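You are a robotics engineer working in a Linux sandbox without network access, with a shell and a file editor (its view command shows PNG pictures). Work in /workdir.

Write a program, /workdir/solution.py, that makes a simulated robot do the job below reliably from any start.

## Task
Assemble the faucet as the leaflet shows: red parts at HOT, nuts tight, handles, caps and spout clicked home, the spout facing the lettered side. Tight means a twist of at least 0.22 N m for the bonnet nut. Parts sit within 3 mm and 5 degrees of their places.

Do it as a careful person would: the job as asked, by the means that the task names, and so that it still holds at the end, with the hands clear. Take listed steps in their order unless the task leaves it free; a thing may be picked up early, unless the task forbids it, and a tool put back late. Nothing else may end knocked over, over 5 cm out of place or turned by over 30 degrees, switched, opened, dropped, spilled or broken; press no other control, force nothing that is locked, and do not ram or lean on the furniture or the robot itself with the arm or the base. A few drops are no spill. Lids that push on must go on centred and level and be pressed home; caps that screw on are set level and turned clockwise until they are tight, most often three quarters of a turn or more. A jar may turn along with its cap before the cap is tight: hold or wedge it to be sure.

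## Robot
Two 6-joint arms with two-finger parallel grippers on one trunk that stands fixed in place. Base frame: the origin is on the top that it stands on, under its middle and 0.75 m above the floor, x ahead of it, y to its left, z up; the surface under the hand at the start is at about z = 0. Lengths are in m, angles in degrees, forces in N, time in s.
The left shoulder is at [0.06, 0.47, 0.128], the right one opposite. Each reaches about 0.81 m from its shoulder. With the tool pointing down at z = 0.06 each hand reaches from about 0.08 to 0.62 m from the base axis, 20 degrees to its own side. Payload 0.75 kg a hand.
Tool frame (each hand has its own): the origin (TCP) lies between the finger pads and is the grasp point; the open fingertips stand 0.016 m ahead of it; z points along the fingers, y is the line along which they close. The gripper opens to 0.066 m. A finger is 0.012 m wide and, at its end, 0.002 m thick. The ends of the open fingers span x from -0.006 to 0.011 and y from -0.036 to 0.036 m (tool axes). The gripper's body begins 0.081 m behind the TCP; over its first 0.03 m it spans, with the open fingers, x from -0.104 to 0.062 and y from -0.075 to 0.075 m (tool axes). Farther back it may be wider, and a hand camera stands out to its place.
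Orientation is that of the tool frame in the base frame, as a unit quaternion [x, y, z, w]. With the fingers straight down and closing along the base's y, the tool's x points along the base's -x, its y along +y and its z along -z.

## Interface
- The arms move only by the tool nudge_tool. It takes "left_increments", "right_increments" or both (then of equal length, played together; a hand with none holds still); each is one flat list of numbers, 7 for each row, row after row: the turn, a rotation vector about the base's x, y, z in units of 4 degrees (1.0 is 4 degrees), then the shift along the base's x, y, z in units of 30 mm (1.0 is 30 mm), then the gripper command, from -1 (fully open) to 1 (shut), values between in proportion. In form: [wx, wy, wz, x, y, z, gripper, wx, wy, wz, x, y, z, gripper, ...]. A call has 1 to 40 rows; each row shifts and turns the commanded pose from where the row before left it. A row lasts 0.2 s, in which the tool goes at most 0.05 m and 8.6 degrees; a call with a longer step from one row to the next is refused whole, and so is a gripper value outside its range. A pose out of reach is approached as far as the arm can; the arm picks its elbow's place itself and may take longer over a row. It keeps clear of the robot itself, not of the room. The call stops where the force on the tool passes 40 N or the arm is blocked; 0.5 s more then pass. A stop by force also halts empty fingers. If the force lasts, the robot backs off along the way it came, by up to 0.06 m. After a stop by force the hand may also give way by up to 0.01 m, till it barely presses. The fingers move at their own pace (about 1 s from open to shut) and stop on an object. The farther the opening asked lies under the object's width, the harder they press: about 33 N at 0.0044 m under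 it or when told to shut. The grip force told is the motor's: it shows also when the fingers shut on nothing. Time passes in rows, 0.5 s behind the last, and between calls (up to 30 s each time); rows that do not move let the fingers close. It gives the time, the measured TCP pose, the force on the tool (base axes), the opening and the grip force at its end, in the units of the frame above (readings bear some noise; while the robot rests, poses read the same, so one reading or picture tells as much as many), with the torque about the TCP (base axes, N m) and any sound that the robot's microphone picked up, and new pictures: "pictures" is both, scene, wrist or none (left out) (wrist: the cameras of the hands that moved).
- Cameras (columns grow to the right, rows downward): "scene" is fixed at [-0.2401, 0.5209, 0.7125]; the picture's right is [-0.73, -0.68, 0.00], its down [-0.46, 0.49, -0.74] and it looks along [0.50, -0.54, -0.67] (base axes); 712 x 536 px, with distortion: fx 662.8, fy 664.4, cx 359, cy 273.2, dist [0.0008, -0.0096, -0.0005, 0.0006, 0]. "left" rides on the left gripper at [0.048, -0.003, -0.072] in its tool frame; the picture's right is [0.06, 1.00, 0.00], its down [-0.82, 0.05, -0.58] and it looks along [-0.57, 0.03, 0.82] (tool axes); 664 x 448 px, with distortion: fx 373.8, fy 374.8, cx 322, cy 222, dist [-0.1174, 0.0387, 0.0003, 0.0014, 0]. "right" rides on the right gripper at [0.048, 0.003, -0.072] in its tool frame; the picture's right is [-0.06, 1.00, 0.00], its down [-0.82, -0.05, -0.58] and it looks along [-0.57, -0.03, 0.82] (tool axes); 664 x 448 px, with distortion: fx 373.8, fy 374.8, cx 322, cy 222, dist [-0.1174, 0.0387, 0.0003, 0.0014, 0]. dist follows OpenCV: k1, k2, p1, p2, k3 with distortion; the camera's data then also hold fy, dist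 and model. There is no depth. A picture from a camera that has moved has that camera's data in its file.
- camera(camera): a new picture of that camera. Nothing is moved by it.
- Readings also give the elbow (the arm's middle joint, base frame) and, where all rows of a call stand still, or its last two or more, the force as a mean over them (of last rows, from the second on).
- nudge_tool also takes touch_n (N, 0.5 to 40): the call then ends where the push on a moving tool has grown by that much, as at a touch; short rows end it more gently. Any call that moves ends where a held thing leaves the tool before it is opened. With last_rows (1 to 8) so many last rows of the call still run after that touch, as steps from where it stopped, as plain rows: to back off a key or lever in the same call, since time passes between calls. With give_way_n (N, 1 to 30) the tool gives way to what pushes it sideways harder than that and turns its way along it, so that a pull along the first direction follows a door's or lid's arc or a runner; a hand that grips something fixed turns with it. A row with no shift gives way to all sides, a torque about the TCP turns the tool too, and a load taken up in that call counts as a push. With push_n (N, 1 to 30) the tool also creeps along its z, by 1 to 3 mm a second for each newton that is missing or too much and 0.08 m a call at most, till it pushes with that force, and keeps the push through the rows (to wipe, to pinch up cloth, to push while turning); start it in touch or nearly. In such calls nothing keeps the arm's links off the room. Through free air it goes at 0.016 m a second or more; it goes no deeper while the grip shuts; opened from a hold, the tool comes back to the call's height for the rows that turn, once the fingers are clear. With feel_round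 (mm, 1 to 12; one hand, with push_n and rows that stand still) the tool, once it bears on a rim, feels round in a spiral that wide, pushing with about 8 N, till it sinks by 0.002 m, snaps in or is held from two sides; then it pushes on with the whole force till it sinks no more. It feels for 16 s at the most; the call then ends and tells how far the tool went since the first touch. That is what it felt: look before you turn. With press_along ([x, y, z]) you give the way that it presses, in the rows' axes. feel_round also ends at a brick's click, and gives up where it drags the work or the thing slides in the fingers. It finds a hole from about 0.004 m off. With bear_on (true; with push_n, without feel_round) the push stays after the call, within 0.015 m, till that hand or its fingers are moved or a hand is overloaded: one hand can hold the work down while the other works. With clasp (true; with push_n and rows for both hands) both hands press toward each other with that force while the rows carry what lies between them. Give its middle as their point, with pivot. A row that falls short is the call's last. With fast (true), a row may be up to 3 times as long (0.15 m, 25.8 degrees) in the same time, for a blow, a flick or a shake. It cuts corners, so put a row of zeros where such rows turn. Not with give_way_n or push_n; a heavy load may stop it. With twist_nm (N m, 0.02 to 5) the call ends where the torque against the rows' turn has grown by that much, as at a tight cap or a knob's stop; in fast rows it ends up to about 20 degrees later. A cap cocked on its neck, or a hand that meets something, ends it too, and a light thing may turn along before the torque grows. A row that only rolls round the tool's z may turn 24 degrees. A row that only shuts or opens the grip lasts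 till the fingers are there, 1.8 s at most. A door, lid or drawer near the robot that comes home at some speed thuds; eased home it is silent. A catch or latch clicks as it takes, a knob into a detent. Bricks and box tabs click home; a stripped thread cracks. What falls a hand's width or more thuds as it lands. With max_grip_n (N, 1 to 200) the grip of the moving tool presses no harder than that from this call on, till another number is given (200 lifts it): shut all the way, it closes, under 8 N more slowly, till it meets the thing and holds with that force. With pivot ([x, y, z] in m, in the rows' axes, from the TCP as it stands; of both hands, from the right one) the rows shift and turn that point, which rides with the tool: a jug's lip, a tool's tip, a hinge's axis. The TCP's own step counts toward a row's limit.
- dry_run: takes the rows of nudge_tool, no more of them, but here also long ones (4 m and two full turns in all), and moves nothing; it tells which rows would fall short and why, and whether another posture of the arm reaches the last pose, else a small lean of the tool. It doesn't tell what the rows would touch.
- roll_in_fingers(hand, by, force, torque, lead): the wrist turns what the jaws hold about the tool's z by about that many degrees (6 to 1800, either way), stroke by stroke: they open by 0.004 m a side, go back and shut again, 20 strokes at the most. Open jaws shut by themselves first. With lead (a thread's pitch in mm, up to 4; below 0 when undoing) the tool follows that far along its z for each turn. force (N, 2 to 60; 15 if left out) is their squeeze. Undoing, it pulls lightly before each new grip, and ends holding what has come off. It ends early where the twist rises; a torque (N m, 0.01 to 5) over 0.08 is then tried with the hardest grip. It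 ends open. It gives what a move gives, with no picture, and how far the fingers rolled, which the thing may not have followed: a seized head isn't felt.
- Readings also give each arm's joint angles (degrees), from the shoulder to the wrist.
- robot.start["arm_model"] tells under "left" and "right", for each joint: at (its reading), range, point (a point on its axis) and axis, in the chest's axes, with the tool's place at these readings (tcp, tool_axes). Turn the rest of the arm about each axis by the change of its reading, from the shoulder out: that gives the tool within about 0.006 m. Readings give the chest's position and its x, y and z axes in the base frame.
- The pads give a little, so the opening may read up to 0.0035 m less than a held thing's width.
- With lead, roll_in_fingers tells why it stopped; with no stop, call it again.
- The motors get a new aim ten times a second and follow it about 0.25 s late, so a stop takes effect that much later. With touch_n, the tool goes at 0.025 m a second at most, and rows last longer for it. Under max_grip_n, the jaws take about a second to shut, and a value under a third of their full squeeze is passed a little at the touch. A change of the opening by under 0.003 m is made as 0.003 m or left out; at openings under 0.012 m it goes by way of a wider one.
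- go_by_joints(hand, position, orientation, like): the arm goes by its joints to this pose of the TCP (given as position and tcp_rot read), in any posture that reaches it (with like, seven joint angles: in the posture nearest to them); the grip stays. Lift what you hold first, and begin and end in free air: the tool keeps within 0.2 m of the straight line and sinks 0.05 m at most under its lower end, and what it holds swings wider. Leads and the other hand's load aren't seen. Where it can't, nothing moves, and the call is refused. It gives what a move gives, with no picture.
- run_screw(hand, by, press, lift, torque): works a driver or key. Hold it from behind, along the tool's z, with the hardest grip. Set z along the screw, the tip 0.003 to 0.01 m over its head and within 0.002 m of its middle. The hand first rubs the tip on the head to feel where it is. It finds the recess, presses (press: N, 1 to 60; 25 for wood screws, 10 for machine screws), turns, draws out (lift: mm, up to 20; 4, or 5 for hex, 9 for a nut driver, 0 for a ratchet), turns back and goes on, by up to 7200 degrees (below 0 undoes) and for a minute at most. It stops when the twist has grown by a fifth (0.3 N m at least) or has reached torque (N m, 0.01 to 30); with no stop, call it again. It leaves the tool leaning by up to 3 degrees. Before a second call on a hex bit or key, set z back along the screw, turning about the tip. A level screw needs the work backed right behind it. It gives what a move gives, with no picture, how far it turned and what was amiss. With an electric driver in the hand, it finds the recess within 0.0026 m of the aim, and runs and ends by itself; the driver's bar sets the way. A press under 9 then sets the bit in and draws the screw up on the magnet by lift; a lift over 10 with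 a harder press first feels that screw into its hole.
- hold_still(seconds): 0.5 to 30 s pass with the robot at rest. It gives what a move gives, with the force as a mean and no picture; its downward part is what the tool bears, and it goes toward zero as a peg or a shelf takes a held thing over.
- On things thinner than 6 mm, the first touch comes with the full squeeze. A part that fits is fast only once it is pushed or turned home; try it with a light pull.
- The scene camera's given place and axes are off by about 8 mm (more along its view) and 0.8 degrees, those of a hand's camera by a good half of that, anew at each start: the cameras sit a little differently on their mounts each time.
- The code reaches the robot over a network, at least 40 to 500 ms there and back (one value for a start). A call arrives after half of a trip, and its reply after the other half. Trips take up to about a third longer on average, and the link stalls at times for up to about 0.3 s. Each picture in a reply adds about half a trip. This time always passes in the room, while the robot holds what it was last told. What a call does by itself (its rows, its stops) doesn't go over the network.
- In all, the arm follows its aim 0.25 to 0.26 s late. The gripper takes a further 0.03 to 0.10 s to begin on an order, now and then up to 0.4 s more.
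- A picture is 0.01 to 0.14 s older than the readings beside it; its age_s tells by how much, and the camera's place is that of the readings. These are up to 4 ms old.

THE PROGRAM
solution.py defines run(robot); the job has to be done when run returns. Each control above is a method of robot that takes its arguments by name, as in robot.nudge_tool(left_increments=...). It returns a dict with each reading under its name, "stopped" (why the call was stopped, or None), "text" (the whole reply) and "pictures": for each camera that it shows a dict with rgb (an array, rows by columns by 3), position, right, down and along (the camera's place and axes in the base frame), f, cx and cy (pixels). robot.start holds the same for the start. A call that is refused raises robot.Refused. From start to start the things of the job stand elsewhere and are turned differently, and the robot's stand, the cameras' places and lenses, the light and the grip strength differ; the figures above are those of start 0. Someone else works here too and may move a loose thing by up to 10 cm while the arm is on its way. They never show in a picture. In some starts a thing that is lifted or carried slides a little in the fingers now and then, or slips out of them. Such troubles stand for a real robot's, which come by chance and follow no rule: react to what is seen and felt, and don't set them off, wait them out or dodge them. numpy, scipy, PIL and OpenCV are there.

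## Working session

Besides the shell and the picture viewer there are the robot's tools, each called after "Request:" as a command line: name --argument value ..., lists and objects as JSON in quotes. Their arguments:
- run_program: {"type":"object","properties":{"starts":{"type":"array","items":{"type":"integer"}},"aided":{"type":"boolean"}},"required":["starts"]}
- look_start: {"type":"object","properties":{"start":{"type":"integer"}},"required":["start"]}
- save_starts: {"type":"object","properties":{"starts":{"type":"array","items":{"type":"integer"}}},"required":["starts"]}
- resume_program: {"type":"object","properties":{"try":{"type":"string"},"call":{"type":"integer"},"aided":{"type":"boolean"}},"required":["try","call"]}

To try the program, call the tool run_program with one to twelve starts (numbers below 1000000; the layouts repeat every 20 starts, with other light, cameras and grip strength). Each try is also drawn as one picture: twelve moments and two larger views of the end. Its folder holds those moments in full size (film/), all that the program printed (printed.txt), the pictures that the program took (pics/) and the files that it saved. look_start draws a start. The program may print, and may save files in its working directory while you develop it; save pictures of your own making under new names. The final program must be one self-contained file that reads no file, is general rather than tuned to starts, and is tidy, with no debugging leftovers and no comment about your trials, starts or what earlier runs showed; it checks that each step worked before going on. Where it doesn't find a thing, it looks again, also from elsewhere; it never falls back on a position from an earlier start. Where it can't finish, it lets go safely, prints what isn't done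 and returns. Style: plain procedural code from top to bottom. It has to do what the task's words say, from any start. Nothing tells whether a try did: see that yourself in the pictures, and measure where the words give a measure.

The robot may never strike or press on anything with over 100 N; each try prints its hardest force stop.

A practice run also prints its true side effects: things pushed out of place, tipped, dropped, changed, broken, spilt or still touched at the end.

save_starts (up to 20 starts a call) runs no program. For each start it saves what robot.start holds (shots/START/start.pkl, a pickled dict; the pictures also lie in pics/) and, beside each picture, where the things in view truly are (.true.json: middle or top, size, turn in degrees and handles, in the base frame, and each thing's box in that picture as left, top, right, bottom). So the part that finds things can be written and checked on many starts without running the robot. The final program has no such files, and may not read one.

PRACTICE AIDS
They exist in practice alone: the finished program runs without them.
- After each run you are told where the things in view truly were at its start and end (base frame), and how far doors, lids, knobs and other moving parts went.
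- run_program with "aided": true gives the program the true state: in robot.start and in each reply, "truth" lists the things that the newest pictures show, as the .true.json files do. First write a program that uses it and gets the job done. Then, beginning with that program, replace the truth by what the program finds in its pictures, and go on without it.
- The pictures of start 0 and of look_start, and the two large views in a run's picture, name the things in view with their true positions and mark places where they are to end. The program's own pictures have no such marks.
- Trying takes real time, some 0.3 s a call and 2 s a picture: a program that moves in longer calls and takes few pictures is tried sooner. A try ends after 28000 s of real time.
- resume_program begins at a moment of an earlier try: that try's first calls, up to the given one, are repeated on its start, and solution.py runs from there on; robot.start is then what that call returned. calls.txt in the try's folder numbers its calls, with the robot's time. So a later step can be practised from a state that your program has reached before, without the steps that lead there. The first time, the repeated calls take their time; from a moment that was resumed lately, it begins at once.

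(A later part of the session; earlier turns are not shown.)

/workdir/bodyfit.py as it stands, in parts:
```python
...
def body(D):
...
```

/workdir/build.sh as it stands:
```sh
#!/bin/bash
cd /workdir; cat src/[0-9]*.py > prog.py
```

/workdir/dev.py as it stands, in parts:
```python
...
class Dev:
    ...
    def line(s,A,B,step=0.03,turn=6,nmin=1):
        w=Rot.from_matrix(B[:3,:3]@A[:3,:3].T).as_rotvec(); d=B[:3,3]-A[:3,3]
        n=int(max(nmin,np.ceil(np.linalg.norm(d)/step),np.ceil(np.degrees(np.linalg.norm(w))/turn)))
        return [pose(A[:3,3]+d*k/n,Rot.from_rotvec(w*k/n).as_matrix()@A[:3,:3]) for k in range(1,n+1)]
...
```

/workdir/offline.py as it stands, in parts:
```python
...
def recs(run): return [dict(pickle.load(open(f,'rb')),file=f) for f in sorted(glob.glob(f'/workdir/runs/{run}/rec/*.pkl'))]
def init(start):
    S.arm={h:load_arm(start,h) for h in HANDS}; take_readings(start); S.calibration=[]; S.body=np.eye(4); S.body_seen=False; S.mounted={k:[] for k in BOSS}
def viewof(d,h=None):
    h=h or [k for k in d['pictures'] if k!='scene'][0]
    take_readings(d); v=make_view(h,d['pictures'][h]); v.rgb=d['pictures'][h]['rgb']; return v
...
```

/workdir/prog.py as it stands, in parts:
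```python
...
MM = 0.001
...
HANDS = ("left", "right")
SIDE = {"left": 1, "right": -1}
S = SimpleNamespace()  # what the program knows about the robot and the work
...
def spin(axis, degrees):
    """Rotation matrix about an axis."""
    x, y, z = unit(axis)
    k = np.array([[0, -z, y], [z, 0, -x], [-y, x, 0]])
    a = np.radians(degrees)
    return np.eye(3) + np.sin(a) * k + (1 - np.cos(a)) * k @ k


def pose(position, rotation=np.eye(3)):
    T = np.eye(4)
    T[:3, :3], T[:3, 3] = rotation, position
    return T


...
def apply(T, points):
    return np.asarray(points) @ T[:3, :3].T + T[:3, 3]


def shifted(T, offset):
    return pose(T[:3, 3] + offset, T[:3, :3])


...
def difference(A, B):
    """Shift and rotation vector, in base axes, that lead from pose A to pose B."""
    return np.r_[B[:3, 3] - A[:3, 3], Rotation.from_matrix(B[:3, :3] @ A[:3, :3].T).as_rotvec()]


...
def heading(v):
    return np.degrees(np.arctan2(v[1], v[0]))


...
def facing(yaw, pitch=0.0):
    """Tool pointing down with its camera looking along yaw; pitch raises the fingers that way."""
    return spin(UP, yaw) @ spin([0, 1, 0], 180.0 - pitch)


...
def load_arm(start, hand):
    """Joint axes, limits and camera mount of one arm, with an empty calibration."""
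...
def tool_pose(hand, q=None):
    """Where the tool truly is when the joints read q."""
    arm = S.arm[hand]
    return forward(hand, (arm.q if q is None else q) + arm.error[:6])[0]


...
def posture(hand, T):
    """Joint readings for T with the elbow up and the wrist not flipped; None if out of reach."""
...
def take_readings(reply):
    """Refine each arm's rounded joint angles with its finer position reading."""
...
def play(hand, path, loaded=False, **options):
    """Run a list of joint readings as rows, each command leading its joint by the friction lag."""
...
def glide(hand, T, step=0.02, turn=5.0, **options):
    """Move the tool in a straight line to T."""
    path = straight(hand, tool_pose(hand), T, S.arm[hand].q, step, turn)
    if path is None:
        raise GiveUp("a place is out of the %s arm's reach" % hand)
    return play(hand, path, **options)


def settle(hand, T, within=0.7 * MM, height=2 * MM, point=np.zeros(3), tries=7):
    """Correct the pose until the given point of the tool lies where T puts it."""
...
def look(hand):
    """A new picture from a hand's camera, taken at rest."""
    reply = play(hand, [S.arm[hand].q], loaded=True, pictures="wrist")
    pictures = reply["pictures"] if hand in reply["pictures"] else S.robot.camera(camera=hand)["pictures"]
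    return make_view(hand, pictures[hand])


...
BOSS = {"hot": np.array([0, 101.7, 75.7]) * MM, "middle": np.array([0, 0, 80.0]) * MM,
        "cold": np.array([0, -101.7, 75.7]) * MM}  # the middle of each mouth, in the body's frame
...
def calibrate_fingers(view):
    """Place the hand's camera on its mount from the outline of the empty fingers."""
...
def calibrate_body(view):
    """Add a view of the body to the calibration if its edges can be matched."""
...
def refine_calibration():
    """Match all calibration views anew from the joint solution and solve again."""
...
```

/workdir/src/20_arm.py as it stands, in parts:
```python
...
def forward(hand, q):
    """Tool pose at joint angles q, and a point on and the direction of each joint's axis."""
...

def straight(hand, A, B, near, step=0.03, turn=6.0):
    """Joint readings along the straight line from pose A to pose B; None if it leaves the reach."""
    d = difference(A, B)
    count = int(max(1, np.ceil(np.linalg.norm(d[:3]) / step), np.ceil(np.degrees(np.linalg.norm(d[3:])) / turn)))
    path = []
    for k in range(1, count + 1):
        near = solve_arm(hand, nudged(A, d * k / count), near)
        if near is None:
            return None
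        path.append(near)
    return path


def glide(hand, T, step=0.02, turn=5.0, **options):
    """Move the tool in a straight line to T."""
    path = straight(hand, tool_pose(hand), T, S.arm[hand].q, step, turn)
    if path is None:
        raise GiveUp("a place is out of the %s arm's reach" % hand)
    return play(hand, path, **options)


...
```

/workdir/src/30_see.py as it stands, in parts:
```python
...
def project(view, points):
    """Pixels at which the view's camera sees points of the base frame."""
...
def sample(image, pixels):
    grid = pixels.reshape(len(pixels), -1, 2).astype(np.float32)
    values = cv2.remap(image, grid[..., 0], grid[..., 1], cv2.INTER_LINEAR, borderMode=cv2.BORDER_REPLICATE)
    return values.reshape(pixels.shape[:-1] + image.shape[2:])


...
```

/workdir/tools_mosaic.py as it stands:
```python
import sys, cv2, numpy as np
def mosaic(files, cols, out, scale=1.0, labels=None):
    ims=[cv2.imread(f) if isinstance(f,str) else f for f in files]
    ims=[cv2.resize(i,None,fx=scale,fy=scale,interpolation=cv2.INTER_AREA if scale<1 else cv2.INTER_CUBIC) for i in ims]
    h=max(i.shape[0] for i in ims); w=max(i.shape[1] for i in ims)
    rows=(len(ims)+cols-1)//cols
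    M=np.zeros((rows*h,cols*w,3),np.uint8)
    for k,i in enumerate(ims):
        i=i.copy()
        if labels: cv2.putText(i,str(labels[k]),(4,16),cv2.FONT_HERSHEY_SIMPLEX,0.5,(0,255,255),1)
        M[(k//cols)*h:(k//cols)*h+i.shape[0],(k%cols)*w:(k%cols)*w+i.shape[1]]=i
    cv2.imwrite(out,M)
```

```bash
cd /workdir; cat > devrun.py <<'EOF'
"""dev harness: logging wrapper + checkpoints"""
import sys,os,pickle,time,copy,traceback
sys.path.insert(0,'/workdir')
import numpy as np
import prog as P
from prog import *
np.set_printoptions(precision=2,suppress=True,linewidth=170)
class Logged:
    def __init__(s,robot):
        s.robot=robot; s.start=robot.start; s.Refused=robot.Refused; s.n=0; s.truth=robot.start.get('truth'); s.tag=''
        os.makedirs('rec',exist_ok=True); s.f=open('log.pkl','wb'); s.txt=open('dev.txt','w'); s.last=robot.start; s.all={}
        s.rec('start',{},robot.start)
    def say(s,*a):
        print(f'[{s.n} t{s.last.get("t",0):.0f}]',*a,file=s.txt,flush=True)
    def rec(s,name,kw,r):
        d={k:v for k,v in r.items() if k!='pictures'}; d.update(call=name,kw=kw,n=s.n,tag=s.tag)
        if 't' in r: s.last=r
        if r.get('truth'): s.truth=r['truth']
        if r.get('pictures'):
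            extra={}
            if hasattr(S,'arm'): extra=dict(errors={h:a.error.copy() for h,a in S.arm.items()},body=getattr(S,'body',None))
            base=d if 't' in r else dict({k:v for k,v in s.last.items() if k!='pictures'},**d)
            pickle.dump(dict(base,pictures=r['pictures'],**extra),open(f'rec/{s.n:04d}.pkl','wb'))
        pickle.dump(d,s.f); s.f.flush()
        if name!='start' and (r.get('stopped') or any(w in r.get('text','') for w in ('click','thud','crack','sound'))):
            s.say('   >>',name,r.get('stopped'),[l for l in r['text'].split('\n') if not l.startswith(('left_','right_','chest','t:'))])
    def __getattr__(s,name):
        f=getattr(s.robot,name)
        def call(**kw):
            r=f(**kw); s.n+=1; s.rec(name,kw,r); return r
        return call
def checkpoint(name):
    r=S.robot; d={k:v for k,v in vars(S).items() if k not in('robot','reply')}
    if 'calibration' in d: d['calibration']=[]
    pickle.dump(dict(state=d,n=r.n,t=r.last['t'],truth=r.truth),open(f'ck_{name}.pkl','wb')); r.say('CHECKPOINT',name,r.n)
def restore(robot,run,name):
    c=pickle.load(open(f'/workdir/runs/{run}/ck_{name}.pkl','rb')); vars(S).update(c['state']); S.robot=Logged(robot); S.robot.n=c['n']
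    S.robot.truth=S.robot.truth or c['truth']
    S.robot.say('restored',run,name,c['t'],robot.start.get('t'))
    take_readings(robot.start)
    return S.robot
def things(name,r=None):
    return [t for t in (r or S.robot.truth) if t['name']==name]
def calib_str():
    return ' | '.join(f"{h[0]} {np.degrees(a.error[:6]).round(1)} {(a.error[6:9]*1e3).round(1)} {np.degrees(a.error[9:]).round(1)}" for h,a in S.arm.items())+f" body {(S.body[:2,3]*1e3).round(1)} {heading(S.body[:3,0]):.2f}"
def err(hand,T):
    d=difference(T,tool_pose(hand)); return np.r_[d[:3]*1e3,np.degrees(d[3:])].round(2)
def readlog(run):
    out=[]
    with open(f'/workdir/runs/{run}/log.pkl','rb') as f:
        while True:
            try: out.append(pickle.load(f))
            except EOFError: return out
EOF
cat > src/50_calib.py <<'EOF'
def view_pose(hand, target, yaw, pitch, distance, off=20.0):
    """Tool pose from which the camera sees the target that far away, off degrees from the fingers' line."""
    R = facing(yaw, pitch)
    ray = spin([0, -1, 0], off)[:, 2]
    return pose(target - R @ (S.arm[hand].mount[:3, 3] + distance * ray), R)


def hop(hand, T):
    arm = S.arm[hand]
    goal = posture(hand, T)
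    count = int(max(np.abs(goal - arm.q).max() / np.radians(5), np.linalg.norm(T[:3, 3] - tool_pose(hand)[:3, 3]) / 0.03)) + 1
    return play(hand, list(np.linspace(arm.q, goal, count + 1)[1:]))


def park(hand):
    hop(hand, pose([0.33, 0.33 * SIDE[hand], 0.3], facing(0)))


def calibrate():
    for hand in HANDS:
        park(hand)
    for hand in HANDS:
        calibrate_fingers(look(hand))
        for x in (0.25, 0.33, 0.18):
            hop(hand, view_pose(hand, np.array([x, 0.07 * SIDE[hand], 0.04]), 0, 0, 0.29, 14))
            if calibrate_body(look(hand)):
                break
        for yaw, pitch, distance in ((-60, -15, 0.21), (-35, 15, 0.18), (35, 15, 0.18), (60, -15, 0.21), (-140, 0, 0.2)):
            T = view_pose(hand, apply(S.body, [-0.01, 0.07 * SIDE[hand], 0.05]), yaw * SIDE[hand], pitch, distance)
            if posture(hand, T) is not None:
                hop(hand, T)
                S.robot.say(hand, yaw, T[:3, 3], calibrate_body(look(hand)))
        park(hand)
    refine_calibration()


def begin(robot):
    S.robot = robot
    S.arm = {hand: load_arm(robot.start, hand) for hand in HANDS}
    S.calibration, S.body, S.body_seen, S.mounted = [], np.eye(4), False, {name: [] for name in BOSS}
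    take_readings(robot.start)
EOF
./build.sh
cat > solution.py <<'EOF'
import sys; sys.path.insert(0,'/workdir')
from devrun import *
def run(robot):
    r=Logged(robot); begin(r); T0=list(r.truth)
    calibrate(); r.say(calib_str(), things('faucet body',T0)); checkpoint('cal')
    rng=np.random.default_rng(0)
    for hand in HANDS:
        for k in range(4):
            T=pose(apply(S.body,BOSS['hot' if hand=='left' else 'cold'])+[*rng.uniform(-.03,.03,2),0.08],facing(rng.uniform(-60,60)))
            hop(hand,T); e0=err(hand,T); n=r.n; settle(hand,T,within=0.4*MM,height=1*MM); e1=err(hand,T); n=r.n-n
            T=shifted(T,[0,0,-0.04]); glide(hand,T,step=0.01); e2=err(hand,T); m=r.n; settle(hand,T,within=0.4*MM,height=1*MM)
            r.say(hand,e0,n,e1,'down',e2,r.n-m,err(hand,T))
            glide(hand,shifted(T,[0,0,0.04]))
        park(hand)
    # gripper pictures
    hop('left',pose([0.30,0.25,0.30],facing(-90,40)))
    for yaw in (-90,-45,0,45,90,135,180):
        hop('right',pose([0.28,-0.08,0.17],facing(yaw)))
        r.tag='grip'; play('left',[S.arm['left'].q],loaded=True,pictures='both')
EOF
```

```text
(no output)
```

Request:
run_program --starts '[0,11]' --aided true

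```text
start 0: the program crashed; ended at 21 s after 12 calls; force stops 0; side effects: none; picture: runs/004_start0/film.png
truly, at the start (base frame, m): faucet body middle [0.26, -0.02, 0.04], turned -90.0 degrees; hot valve middle [0.354, 0.219, 0.035], turned -68.0 degrees; bell cover middle [0.415, 0.171, 0.026], turned -165.0 degrees; cold valve middle [0.185, 0.178, 0.035], turned 103.0 degrees; bell cover middle [0.158, 0.317, 0.024], turned -9.0 degrees; spout sleeve middle [0.206, -0.391, 0.02], turned -83.0 degrees; bonnet nut middle [0.279, 0.159, 0.016], turned 32.0 degrees; cross handle middle [0.268, -0.214, 0.021], turned 102.0 degrees; hot index cap middle [0.174, -0.305, 0.015], turned -168.0 degrees; bonnet nut middle [0.285, 0.235, 0.016], turned -23.0 degrees; cross handle middle [0.319, -0.381, 0.021], turned -112.0 degrees; cold index cap middle [0.15, -0.238, 0.007], turned 45.0 degrees; gooseneck spout middle [0.388, -0.277, 0.104], turned 1.0 degrees; faucet valve board middle [0.295, 0.27, 0.004], turned -90.0 degrees; faucet leaflet middle [0.565, -0.023, 0.133], turned -90.0 degrees; faucet trim board middle [0.298, -0.304, 0.015], turned -89.0 degrees
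truly, at the end (base frame, m): faucet body middle [0.26, -0.02, 0.04], turned -90.0 degrees; hot valve middle [0.354, 0.219, 0.035], turned -68.0 degrees; bell cover middle [0.415, 0.171, 0.026], turned -165.0 degrees; cold valve middle [0.185, 0.178, 0.035], turned 103.0 degrees; bell cover middle [0.158, 0.317, 0.024], turned -9.0 degrees; spout sleeve middle [0.206, -0.391, 0.02], turned -83.0 degrees; bonnet nut middle [0.279, 0.159, 0.016], turned 32.0 degrees; cross handle middle [0.268, -0.214, 0.021], turned 102.0 degrees; hot index cap middle [0.174, -0.305, 0.015], turned -168.0 degrees; bonnet nut middle [0.285, 0.235, 0.016], turned -23.0 degrees; cross handle middle [0.319, -0.381, 0.021], turned -112.0 degrees; cold index cap middle [0.15, -0.238, 0.007], turned 45.0 degrees; gooseneck spout middle [0.388, -0.277, 0.104], turned 1.0 degrees; faucet valve board middle [0.295, 0.27, 0.004], turned -90.0 degrees; faucet trim board middle [0.298, -0.304, 0.015], turned -89.0 degrees; faucet leaflet middle [0.565, -0.023, 0.133], turned -90.0 degrees
Traceback (most recent call last):
  File "solution.py", line 5, in run
    calibrate(); r.say(calib_str(), things('faucet body',T0)); checkpoint('cal')
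    ~~~~~~~~~^^
  File "/workdir/prog.py", line 593, in calibrate
    hop(hand, T)
    ~~~^^^^^^^^^
  File "/workdir/prog.py", line 574, in hop
    return play(hand, list(np.linspace(arm.q, goal, count + 1)[1:]))
  File "/workdir/prog.py", line 204, in play
    reply = S.robot.nudge_tool(**{hand + "_increments": [float(x) for x in rows]}, **options)
  File "/workdir/devrun.py", line 30, in call
    r=f(**kw); s.n+=1; s.rec(name,kw,r); return r
Refused: row 1 steps farther than a row can; nothing moved

start 11: the program crashed; ended at 60 s after 24 calls; force stops 0; side effects: none; picture: runs/004_start11/film.png
truly, at the start (base frame, m): faucet body middle [0.31, -0.12, 0.04], turned -90.0 degrees; hot valve middle [0.338, 0.035, 0.028], turned -156.0 degrees; bell cover middle [0.408, 0.073, 0.026], turned 83.0 degrees; cold valve middle [0.238, 0.243, 0.035], turned 144.0 degrees; bell cover middle [0.239, 0.074, 0.026], turned -145.0 degrees; spout sleeve middle [0.205, -0.528, 0.017], turned 176.0 degrees; bonnet nut middle [0.313, 0.105, 0.016], turned -8.0 degrees; cross handle middle [0.366, -0.36, 0.021], turned 89.0 degrees; hot index cap middle [0.3, -0.416, 0.015], turned 179.0 degrees; bonnet nut middle [0.342, 0.244, 0.016], turned 153.0 degrees; cross handle middle [0.358, -0.483, 0.021], turned -77.0 degrees; cold index cap middle [0.225, -0.335, 0.015], turned 135.0 degrees; gooseneck spout middle [0.435, -0.385, 0.104], turned 0.0 degrees; faucet valve board middle [0.338, 0.174, 0.004], turned -87.0 degrees; faucet leaflet middle [0.614, -0.048, 0.133], turned -91.0 degrees; faucet trim board middle [0.345, -0.41, 0.015], turned -90.0 degrees
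truly, at the end (base frame, m): faucet body middle [0.31, -0.12, 0.04], turned -90.0 degrees; hot valve middle [0.338, 0.035, 0.028], turned -156.0 degrees; bell cover middle [0.408, 0.073, 0.026], turned 83.0 degrees; cold valve middle [0.238, 0.243, 0.035], turned 144.0 degrees; bell cover middle [0.239, 0.074, 0.026], turned -145.0 degrees; spout sleeve middle [0.205, -0.528, 0.017], turned 176.0 degrees; bonnet nut middle [0.313, 0.105, 0.016], turned -8.0 degrees; cross handle middle [0.366, -0.36, 0.021], turned 89.0 degrees; hot index cap middle [0.3, -0.416, 0.015], turned 179.0 degrees; bonnet nut middle [0.342, 0.244, 0.016], turned 153.0 degrees; cross handle middle [0.358, -0.483, 0.021], turned -77.0 degrees; cold index cap middle [0.225, -0.335, 0.015], turned 135.0 degrees; gooseneck spout middle [0.435, -0.385, 0.104], turned 0.0 degrees; faucet trim board middle [0.345, -0.41, 0.015], turned -90.0 degrees; faucet valve board middle [0.338, 0.174, 0.004], turned -87.0 degrees; checked towel middle [0.641, 0.354, 0.019], its own corners [[0.602, 0.456, 0.001], [0.548, 0.361, 0.001], [0.719, 0.301, 0.01], [0.722, 0.335, 0.001]], 22% lying open
Traceback (most recent call last):
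  File "solution.py", line 10, in run
    hop(hand,T); e0=err(hand,T); n=r.n; settle(hand,T,within=0.4*MM,height=1*MM); e1=err(hand,T); n=r.n-n
    ~~~^^^^^^^^
  File "/workdir/prog.py", line 573, in hop
    count = int(max(np.abs(goal - arm.q).max() / np.radians(5), np.linalg.norm(T[:3, 3] - tool_pose(hand)[:3, 3]) / 0.03)) + 1
                           ~~~~~^~~~~~~
TypeError: unsupported operand type(s) for -: 'NoneType' and 'float'
```

```bash
cd /workdir; python3 - <<'EOF'
s=open('src/50_calib.py').read()
s=s.replace('''    count = int(max(np.abs(goal - arm.q).max() / np.radians(5), np.linalg.norm(T[:3, 3] - tool_pose(hand)[:3, 3]) / 0.03)) + 1
    return play(hand, list(np.linspace(arm.q, goal, count + 1)[1:]))
''','''    return play(hand, swept(hand, arm.q, goal))
''')
open('src/50_calib.py','w').write(s)
s=open('src/20_arm.py').read()
s=s.replace('''def glide(hand''','''def swept(hand, start, goal):
    """Joint readings evenly spaced from start to goal, each within a row of the one before."""
    poses = [forward(hand, q)[0] for q in np.linspace(start, goal, 7)]
    steps = np.array([difference(A, B) for A, B in zip(poses, poses[1:])])
    rows = 6 * max(np.linalg.norm(steps[:, :3], axis=1).max() / 0.03, np.linalg.norm(steps[:, 3:], axis=1).max() / 0.1)
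    return list(np.linspace(start, goal, int(rows) + 2)[1:])


def glide(hand''')
s=s.replace("def straight(hand, A, B, near, step=0.03, turn=6.0):","def straight(hand, A, B, near, step=0.02, turn=5.0):")
open('src/20_arm.py','w').write(s)
s=open('solution.py').read()
s=s.replace("+[*rng.uniform(-.03,.03,2),0.08]","+[*rng.uniform(-.03,.0,1),rng.uniform(0,.03)*SIDE[hand],0.07]")
open('solution.py','w').write(s)
EOF
./build.sh; cat runs/004_start11/dev.txt
```

```text
[7 t12] left -35 [ 0.28 -0.02  0.14] True
[9 t18] left 60 [ 0.31 -0.04  0.18] True
[15 t32] right -60 [ 0.3  -0.18  0.18] True
[17 t36] right -35 [ 0.27 -0.21  0.14] True
[19 t41] right 35 [ 0.26 -0.17  0.14] True
[21 t44] right 60 [ 0.3  -0.2   0.18] True
[23 t54] right -140 [ 0.31 -0.2   0.17] True
[24 t60] l [ 0.9  0.2 -0.1 -2.1  0.9  0.3] [ 3.5  2.2 -4.9] [ 0.1  0.9 -0. ] | r [-0.1 -0.3  0.3 -0.3  1.7  0.8] [ 0.7 -4.  -3.1] [-0.2  0.2 -0. ] body [ 304.2 -121. ] -0.40 [{'name': 'faucet body', 'centre': [0.31, -0.12, 0.04], 'size': [0.28, 0.11, 0.08], 'yaw': -90.0, 'tilt': 0, 'foot_top_z': [0.0, 0.08]}]
[24 t60] CHECKPOINT cal 24
```

Request:
run_program --starts '[0,11]' --aided true

```text
start 0: the program ran to its end; ended at 229 s after 161 calls; force stops 0; side effects: none; picture: runs/005_start0/film.png
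truly, at the start (base frame, m): faucet body middle [0.26, -0.02, 0.04], turned -90.0 degrees; hot valve middle [0.354, 0.219, 0.035], turned -68.0 degrees; bell cover middle [0.415, 0.171, 0.026], turned -165.0 degrees; cold valve middle [0.185, 0.178, 0.035], turned 103.0 degrees; bell cover middle [0.158, 0.317, 0.024], turned -9.0 degrees; spout sleeve middle [0.206, -0.391, 0.02], turned -83.0 degrees; bonnet nut middle [0.279, 0.159, 0.016], turned 32.0 degrees; cross handle middle [0.268, -0.214, 0.021], turned 102.0 degrees; hot index cap middle [0.174, -0.305, 0.015], turned -168.0 degrees; bonnet nut middle [0.285, 0.235, 0.016], turned -23.0 degrees; cross handle middle [0.319, -0.381, 0.021], turned -112.0 degrees; cold index cap middle [0.15, -0.238, 0.007], turned 45.0 degrees; gooseneck spout middle [0.388, -0.277, 0.104], turned 1.0 degrees; faucet valve board middle [0.295, 0.27, 0.004], turned -90.0 degrees; faucet leaflet middle [0.565, -0.023, 0.133], turned -90.0 degrees; faucet trim board middle [0.298, -0.304, 0.015], turned -89.0 degrees
truly, at the end (base frame, m): faucet body middle [0.26, -0.02, 0.04], turned -90.0 degrees; hot valve middle [0.354, 0.219, 0.035], turned -68.0 degrees; bell cover middle [0.415, 0.171, 0.026], turned -165.0 degrees; cold valve middle [0.185, 0.178, 0.035], turned 103.0 degrees; bell cover middle [0.158, 0.317, 0.024], turned -9.0 degrees; spout sleeve middle [0.206, -0.391, 0.02], turned -83.0 degrees; bonnet nut middle [0.279, 0.159, 0.016], turned 32.0 degrees; cross handle middle [0.268, -0.214, 0.021], turned 102.0 degrees; hot index cap middle [0.174, -0.305, 0.015], turned -168.0 degrees; bonnet nut middle [0.285, 0.235, 0.016], turned -23.0 degrees; cross handle middle [0.319, -0.381, 0.021], turned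 -112.0 degrees; cold index cap middle [0.15, -0.238, 0.007], turned 45.0 degrees; gooseneck spout middle [0.388, -0.277, 0.104], turned 1.0 degrees; faucet trim board middle [0.298, -0.304, 0.015], turned -89.0 degrees; faucet valve board middle [0.295, 0.27, 0.004], turned -90.0 degrees; faucet leaflet middle [0.565, -0.023, 0.133], turned -90.0 degrees

start 11: the program ran to its end; ended at 228 s after 158 calls; force stops 0; side effects: none; picture: runs/005_start11/film.png
truly, at the start (base frame, m): faucet body middle [0.31, -0.12, 0.04], turned -90.0 degrees; hot valve middle [0.338, 0.035, 0.028], turned -156.0 degrees; bell cover middle [0.408, 0.073, 0.026], turned 83.0 degrees; cold valve middle [0.238, 0.243, 0.035], turned 144.0 degrees; bell cover middle [0.239, 0.074, 0.026], turned -145.0 degrees; spout sleeve middle [0.205, -0.528, 0.017], turned 176.0 degrees; bonnet nut middle [0.313, 0.105, 0.016], turned -8.0 degrees; cross handle middle [0.366, -0.36, 0.021], turned 89.0 degrees; hot index cap middle [0.3, -0.416, 0.015], turned 179.0 degrees; bonnet nut middle [0.342, 0.244, 0.016], turned 153.0 degrees; cross handle middle [0.358, -0.483, 0.021], turned -77.0 degrees; cold index cap middle [0.225, -0.335, 0.015], turned 135.0 degrees; gooseneck spout middle [0.435, -0.385, 0.104], turned 0.0 degrees; faucet valve board middle [0.338, 0.174, 0.004], turned -87.0 degrees; faucet leaflet middle [0.614, -0.048, 0.133], turned -91.0 degrees; faucet trim board middle [0.345, -0.41, 0.015], turned -90.0 degrees
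truly, at the end (base frame, m): faucet body middle [0.31, -0.12, 0.04], turned -90.0 degrees; hot valve middle [0.338, 0.035, 0.028], turned -156.0 degrees; bell cover middle [0.408, 0.073, 0.026], turned 83.0 degrees; cold valve middle [0.238, 0.243, 0.035], turned 144.0 degrees; bell cover middle [0.239, 0.074, 0.026], turned -145.0 degrees; spout sleeve middle [0.205, -0.528, 0.017], turned 176.0 degrees; bonnet nut middle [0.313, 0.105, 0.016], turned -8.0 degrees; cross handle middle [0.366, -0.36, 0.021], turned 89.0 degrees; hot index cap middle [0.3, -0.416, 0.015], turned 179.0 degrees; bonnet nut middle [0.342, 0.244, 0.016], turned 153.0 degrees; cross handle middle [0.358, -0.483, 0.021], turned -77.0 degrees; cold index cap middle [0.225, -0.335, 0.015], turned 135.0 degrees; gooseneck spout middle [0.435, -0.385, 0.104], turned 0.0 degrees; faucet valve board middle [0.338, 0.174, 0.004], turned -87.0 degrees; faucet leaflet middle [0.614, -0.048, 0.133], turned -91.0 degrees; faucet trim board middle [0.345, -0.41, 0.015], turned -90.0 degrees
```

```bash
cd /workdir; cut -c1-260 runs/005_start0/dev.txt runs/005_start11/dev.txt; python3 -c "
from offline import *
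R=[d for d in recs('005_start0') if d['tag']=='grip']
ims=[d['pictures']['left']['rgb'][::-1,::-1,::-1] for d in R]
ims=[(255*(i/255.)**0.5).astype(np.uint8) for i in ims]
mosaic(ims,3,'tmp/a.png',0.8)
"
```

```text
[7 t13] left -60 [0.25 0.04 0.18] True
[9 t16] left -35 [0.21 0.07 0.14] True
[11 t20] left 35 [0.21 0.03 0.14] True
[13 t23] left 60 [0.25 0.06 0.18] True
[15 t32] left -140 [0.26 0.06 0.17] True
[21 t47] right -60 [ 0.26 -0.08  0.18] True
[23 t50] right -35 [ 0.22 -0.11  0.14] True
[25 t54] right 35 [ 0.22 -0.07  0.14] True
[27 t57] right 60 [ 0.26 -0.1   0.18] True
[29 t66] right -140 [ 0.27 -0.1   0.17] True
[30 t72] l [-1.4 -0.1  0.   1.7  0.4 -0.7] [ 1.1 -1.4  0.4] [0.3 0.4 0.6] | r [-1.7 -0.4  0.1  3.3  0.  -2.7] [-4.5  0.  -5.5] [-0.7 -0.5 -0.1] body [264.6 -19.2] -0.47 [{'name': 'faucet body', 'centre': [0.26, -0.02, 0.04], 'size': [0.28, 0.11, 0.08], 'yaw': 
[30 t72] CHECKPOINT cal 30
[39 t83] left [ 0.16 -0.16 -6.37  0.72  0.56 -0.22] 7 [-0.17 -0.1  -0.94  0.1  -0.11 -0.2 ] down [-0.06 -0.36  0.8  -0.16 -0.11  0.12] 0 [-0.06 -0.36  0.8  -0.16 -0.11  0.12]
[51 t97] left [ 0.96 -2.04  4.12  2.22 -0.91 -0.44] 4 [-0.13 -0.21 -0.44  0.04  0.12  0.14] down [-0.79 -0.4   0.88 -0.18 -0.09 -0.06] 5 [-0.23  0.13  0.35 -0.03  0.18  0.02]
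[66 t113] left [ 0.86  0.42  1.26 -0.24  1.08  0.33] 6 [-0.23  0.22  0.23 -0.03  0.2   0.1 ] down [ 0.6  -0.32  1.32 -0.15  0.04 -0.11] 6 [-0.14 -0.38  0.23 -0.01  0.01 -0.2 ]
[83 t130] left [ 0.6  -2.52 13.18 -1.33  1.44  0.46] 7 [-1.19  0.05  0.18  0.14  0.13 -0.21] down [ 0.11  0.95  3.48 -0.34 -0.36 -0.11] 7 [-0.52 -0.9   0.93  0.08 -0.45 -0.41]
[101 t151] right [ 2.15  1.57 -3.75 -1.41  0.55 -0.04] 7 [ 0.63 -0.23  0.27 -0.02  0.13  0.02] down [ 1.09  0.97  1.59  0.17 -0.23  0.15] 7 [-0.17 -1.39 -1.73 -0.24  0.12 -0.18]
[114 t164] right [-0.8   1.37  4.36  0.1  -0.5   0.33] 7 [ 0.01  0.21  1.15  0.24  0.19 -0.29] down [-0.81  0.33  2.25  0.28 -0.18  0.2 ] 3 [ 0.17 -0.26  0.   -0.18  0.18 -0.21]
[130 t180] right [-1.6  -0.2  -0.34 -1.61 -0.5   0.45] 7 [ 0.09  0.15 -0.23 -0.05  0.01 -0.16] down [ 1.19 -0.85  0.98  0.09 -0.27 -0.22] 6 [ 0.17  0.22 -0.26  0.05  0.03 -0.1 ]
[144 t196] right [-1.16  3.76  3.47  0.85  1.75  0.14] 7 [ 0.06  0.56  0.63  0.01 -0.05 -0.16] down [-0.19  0.39  0.52  0.22 -0.05 -0.13] 4 [ 0.03  0.28 -0.8  -0.07 -0.05  0.04]
[7 t12] left -35 [ 0.27 -0.02  0.14] True
[9 t18] left 60 [ 0.31 -0.04  0.18] True
[15 t31] right -60 [ 0.3  -0.18  0.18] True
[17 t34] right -35 [ 0.27 -0.21  0.14] True
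[19 t39] right 35 [ 0.26 -0.17  0.14] True
[21 t42] right 60 [ 0.3  -0.2   0.18] True
[23 t51] right -140 [ 0.31 -0.2   0.17] True
[24 t57] l [ 0.9  0.3 -0.1 -2.1  1.   0.3] [ 3.7  2.2 -4.9] [ 0.1  0.8 -0. ] | r [-0.1 -0.2  0.2 -0.3  1.8  0.9] [ 0.7 -4.  -3.1] [-0.2  0.3 -0. ] body [ 304.6 -120.8] -0.41 [{'name': 'faucet body', 'centre': [0.31, -0.12, 0.04], 'size': [0.28, 0.11, 0.08], 'y
[24 t57] CHECKPOINT cal 24
[40 t76] left [  0.81   1.8  -12.23   1.29   0.91  -0.11] 7 [-0.86  0.65  1.13  0.11  0.22 -0.07] down [-0.39 -0.92 -2.81 -0.02 -0.37 -0.32] 7 [-0.75 -0.38  1.3  -0.05 -0.09 -0.03]
[53 t93] left [ 0.55 -4.3   1.15  2.76 -1.26 -0.58] 7 [-1.03 -1.34  1.3  -0.08 -0.31 -0.05] down [-0.6   1.58  0.78  0.1   0.19  0.09] 3 [-0.16 -0.03  0.84  0.22 -0.02 -0.12]
[66 t108] left [-0.06  0.85  4.88 -0.56  1.83  0.23] 3 [ 0.29  0.1   0.93  0.16  0.   -0.09] down [-1.49 -0.54 -2.93 -0.2  -0.09  0.11] 7 [ 1.08 -0.33 -0.28 -0.23  0.03  0.07]
[83 t127] left [-0.56  0.19  3.    0.26  2.14  0.29] 7 [-0.62 -0.3   1.51 -0.07 -0.4  -0.3 ] down [-0.39  1.22  1.53 -0.14  0.03  0.03] 7 [-1.69  1.05 -3.58  0.43  0.17  0.02]
[101 t149] right [-1.01 -1.22 -3.76 -0.36  0.58 -0.02] 7 [-0.93 -0.43 -1.15 -0.18  0.29  0.37] down [ 1.17  1.04  0.85  0.04 -0.37 -0.07] 7 [ 0.65 -0.51 -0.83 -0.44  0.09  0.08]
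[116 t165] right [ 1.45  2.46  2.87  0.14 -0.62  0.21] 7 [ 0.02 -0.4  -0.05 -0.03  0.21  0.2 ] down [ 0.53 -0.93  1.64  0.14 -0.12  0.19] 5 [-0.09 -0.14  0.84  0.04 -0.11  0.12]
[131 t182] right [-0.8   0.69 -0.16 -1.77 -0.42  0.22] 5 [-0.34  0.12 -0.57  0.06  0.23  0.18] down [-0.82  0.7   0.86 -0.24 -0.2  -0.46] 7 [-0.18 -0.36  1.22 -0.08 -0.12  0.05]
[141 t194] right [ 3.1  -0.24  2.65  0.49  1.57 -0.35] 2 [-0.04 -0.16 -0.01 -0.02 -0.01 -0.06] down [-1.43 -1.27 -0.95 -0.25 -0.24  0.02] 5 [ 0.04  0.31 -0.23 -0.13  0.06 -0.1 ]
```

View /workdir/tmp/a.png

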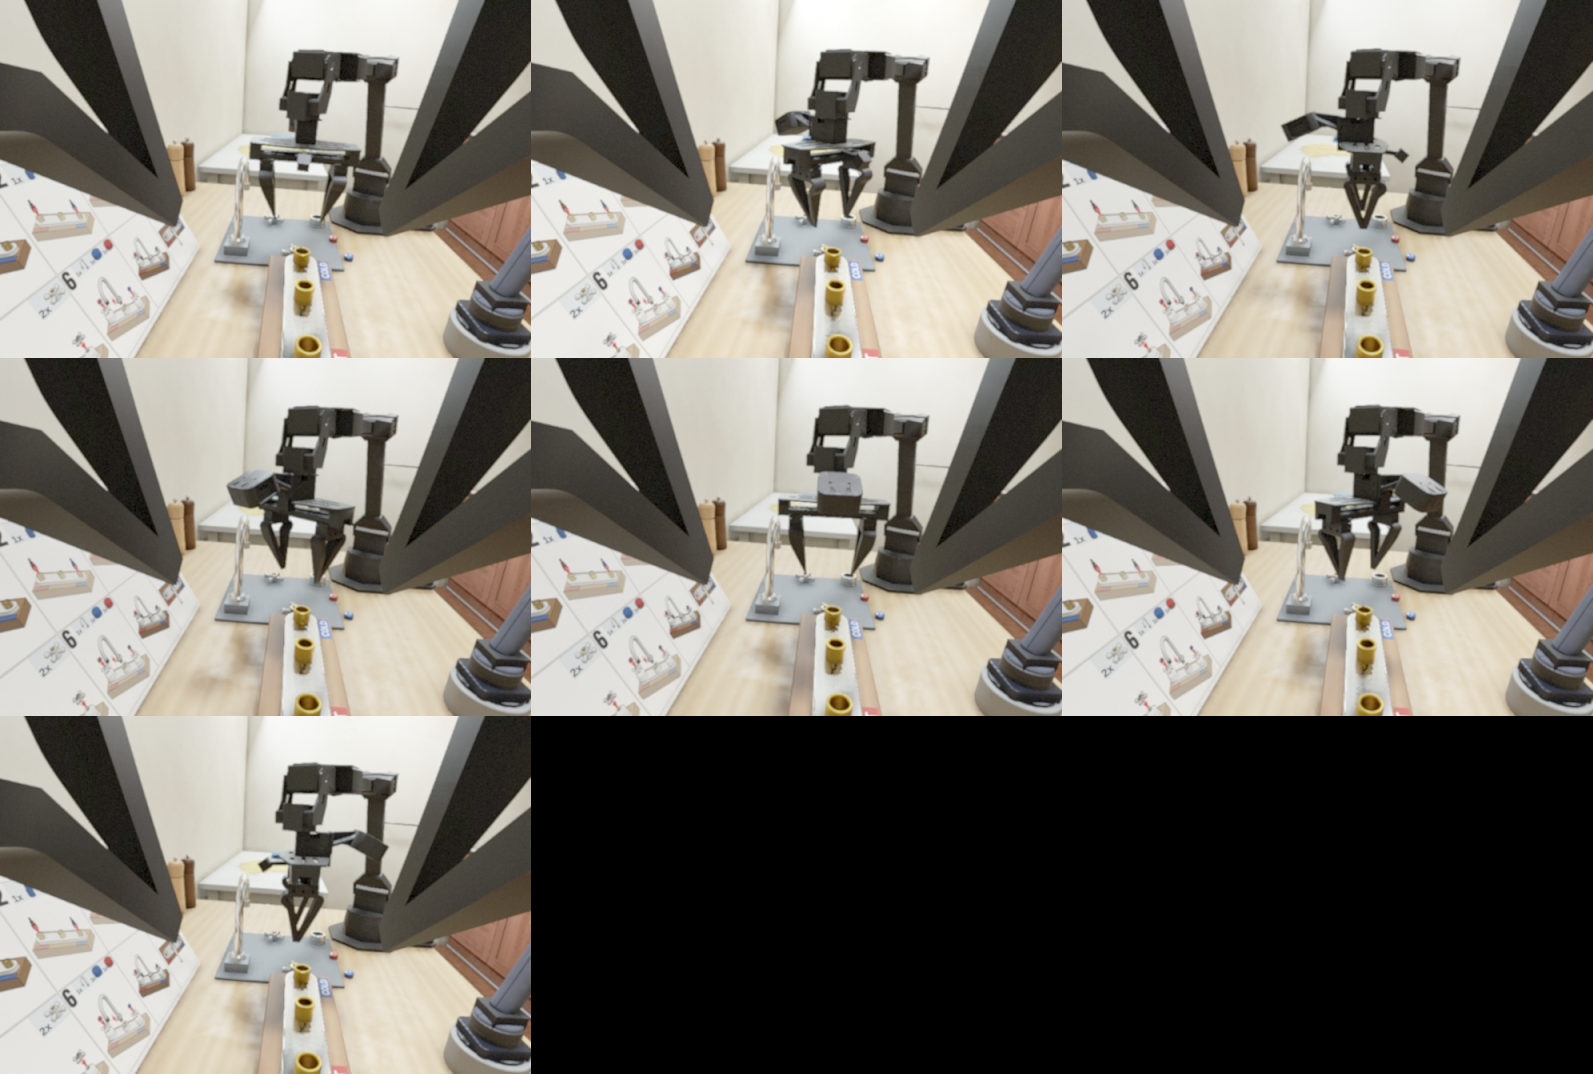

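```bash
cd /workdir; cat > tmp/t.py <<'EOF'
from offline import *
R=[d for d in recs('005_start0') if d['tag']=='grip']
st=pickle.load(open('runs/005_start0/rec/0000.pkl','rb')); init(st)
out=[]
for i,ax in ((2,0),(0,1)):
    d=R[i]
    for h in HANDS: S.arm[h].error=d['errors'][h]
    v=viewof(d,'left'); T=tool_pose('right')
    u,z=np.meshgrid(np.arange(-130,130,0.4),np.arange(-260,30,0.4))
    p=np.zeros(u.shape+(3,)); p[...,ax]=u*MM; p[...,2]=z*MM
    px=project(v,apply(T,p)); im=sample(v.rgb[...,::-1].copy(),px); im=(255*(im/255.)**0.45).astype(np.uint8)
    for a in range(-120,130,20):
        cv2.line(im,(int((a+130)/.4),0),(int((a+130)/.4),2000),(0,160,0),1); cv2.putText(im,str(a),(int((a+130)/.4)+2,12),0,.4,(0,0,255))
    for a in range(-240,30,20):
        cv2.line(im,(0,int((a+260)/.4)),(2000,int((a+260)/.4)),(0,160,0),1); cv2.putText(im,str(a),(2,int((a+260)/.4)-2),0,.4,(0,0,255))
    out.append(im)
cv2.imwrite('tmp/a.png',np.hstack(out))
EOF
PYTHONPATH=. python3 tmp/t.py
```

```text
Traceback (most recent call last):
  File "/workdir/tmp/t.py", line 1, in <module>
    from offline import *
  File "/workdir/offline.py", line 1, in <module>
    import pickle,glob,numpy as np,cv2,time
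ModuleNotFoundError: No module named 'cv2'
```

View /workdir/tmp/a.png

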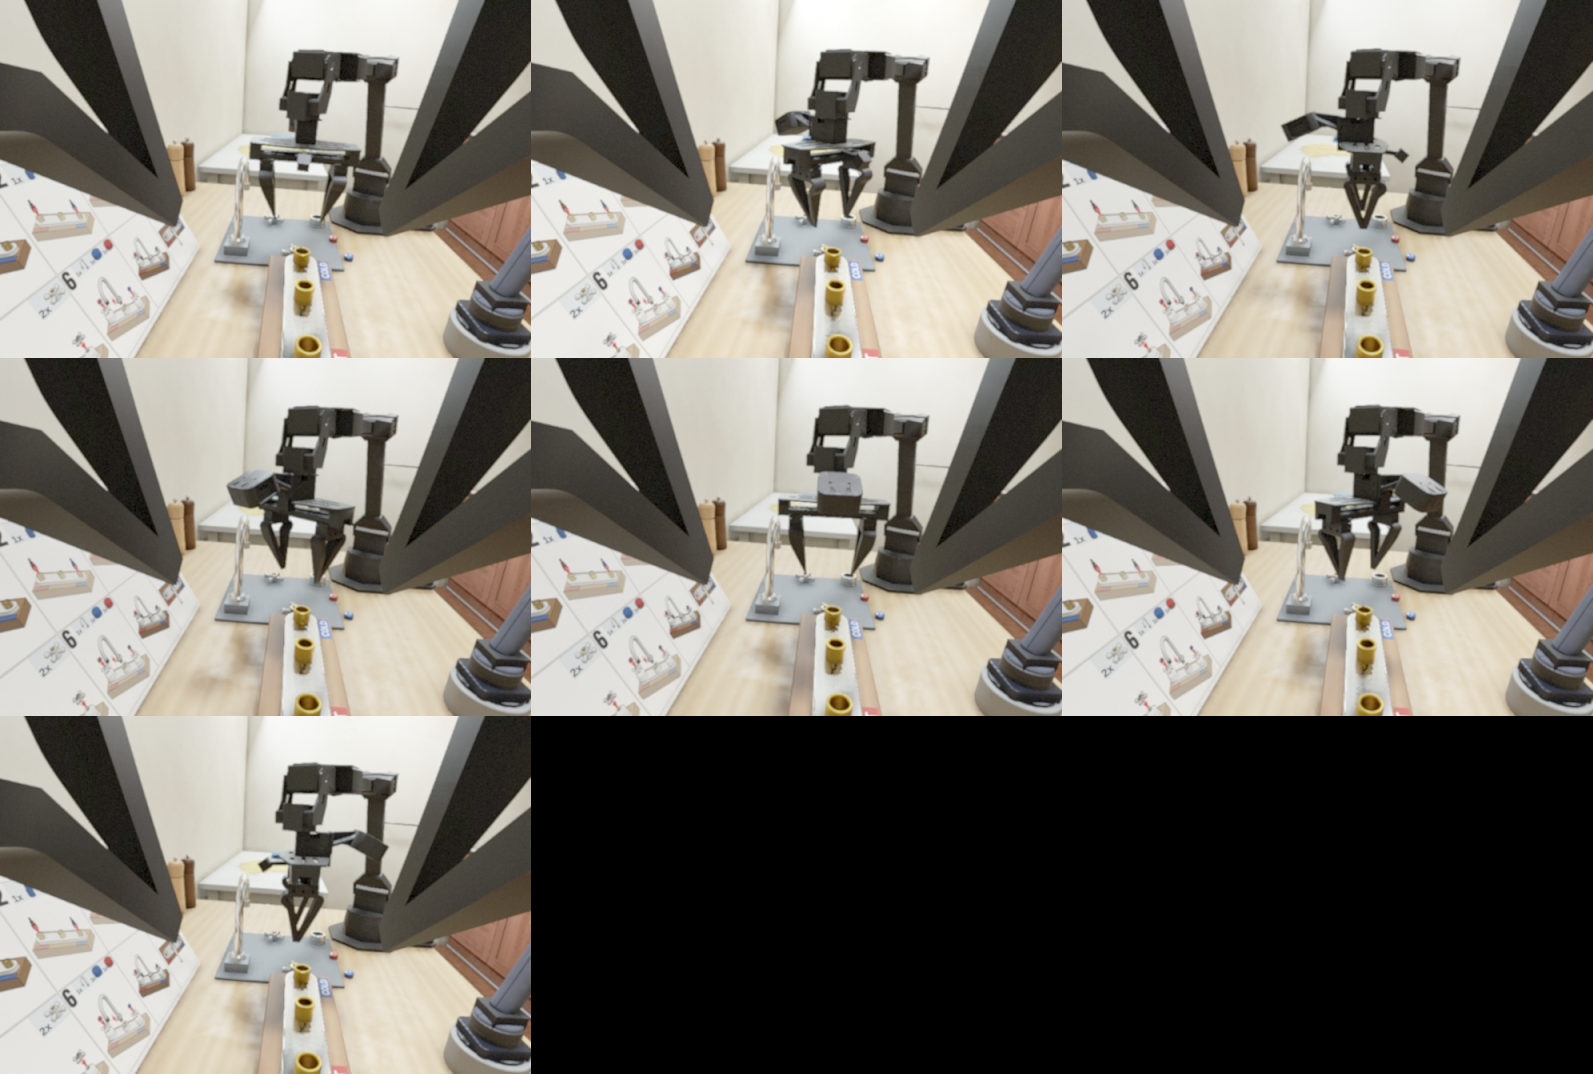

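```bash
cd /workdir; python3 - < tmp/t.py && echo ok
```

```text
ok
```

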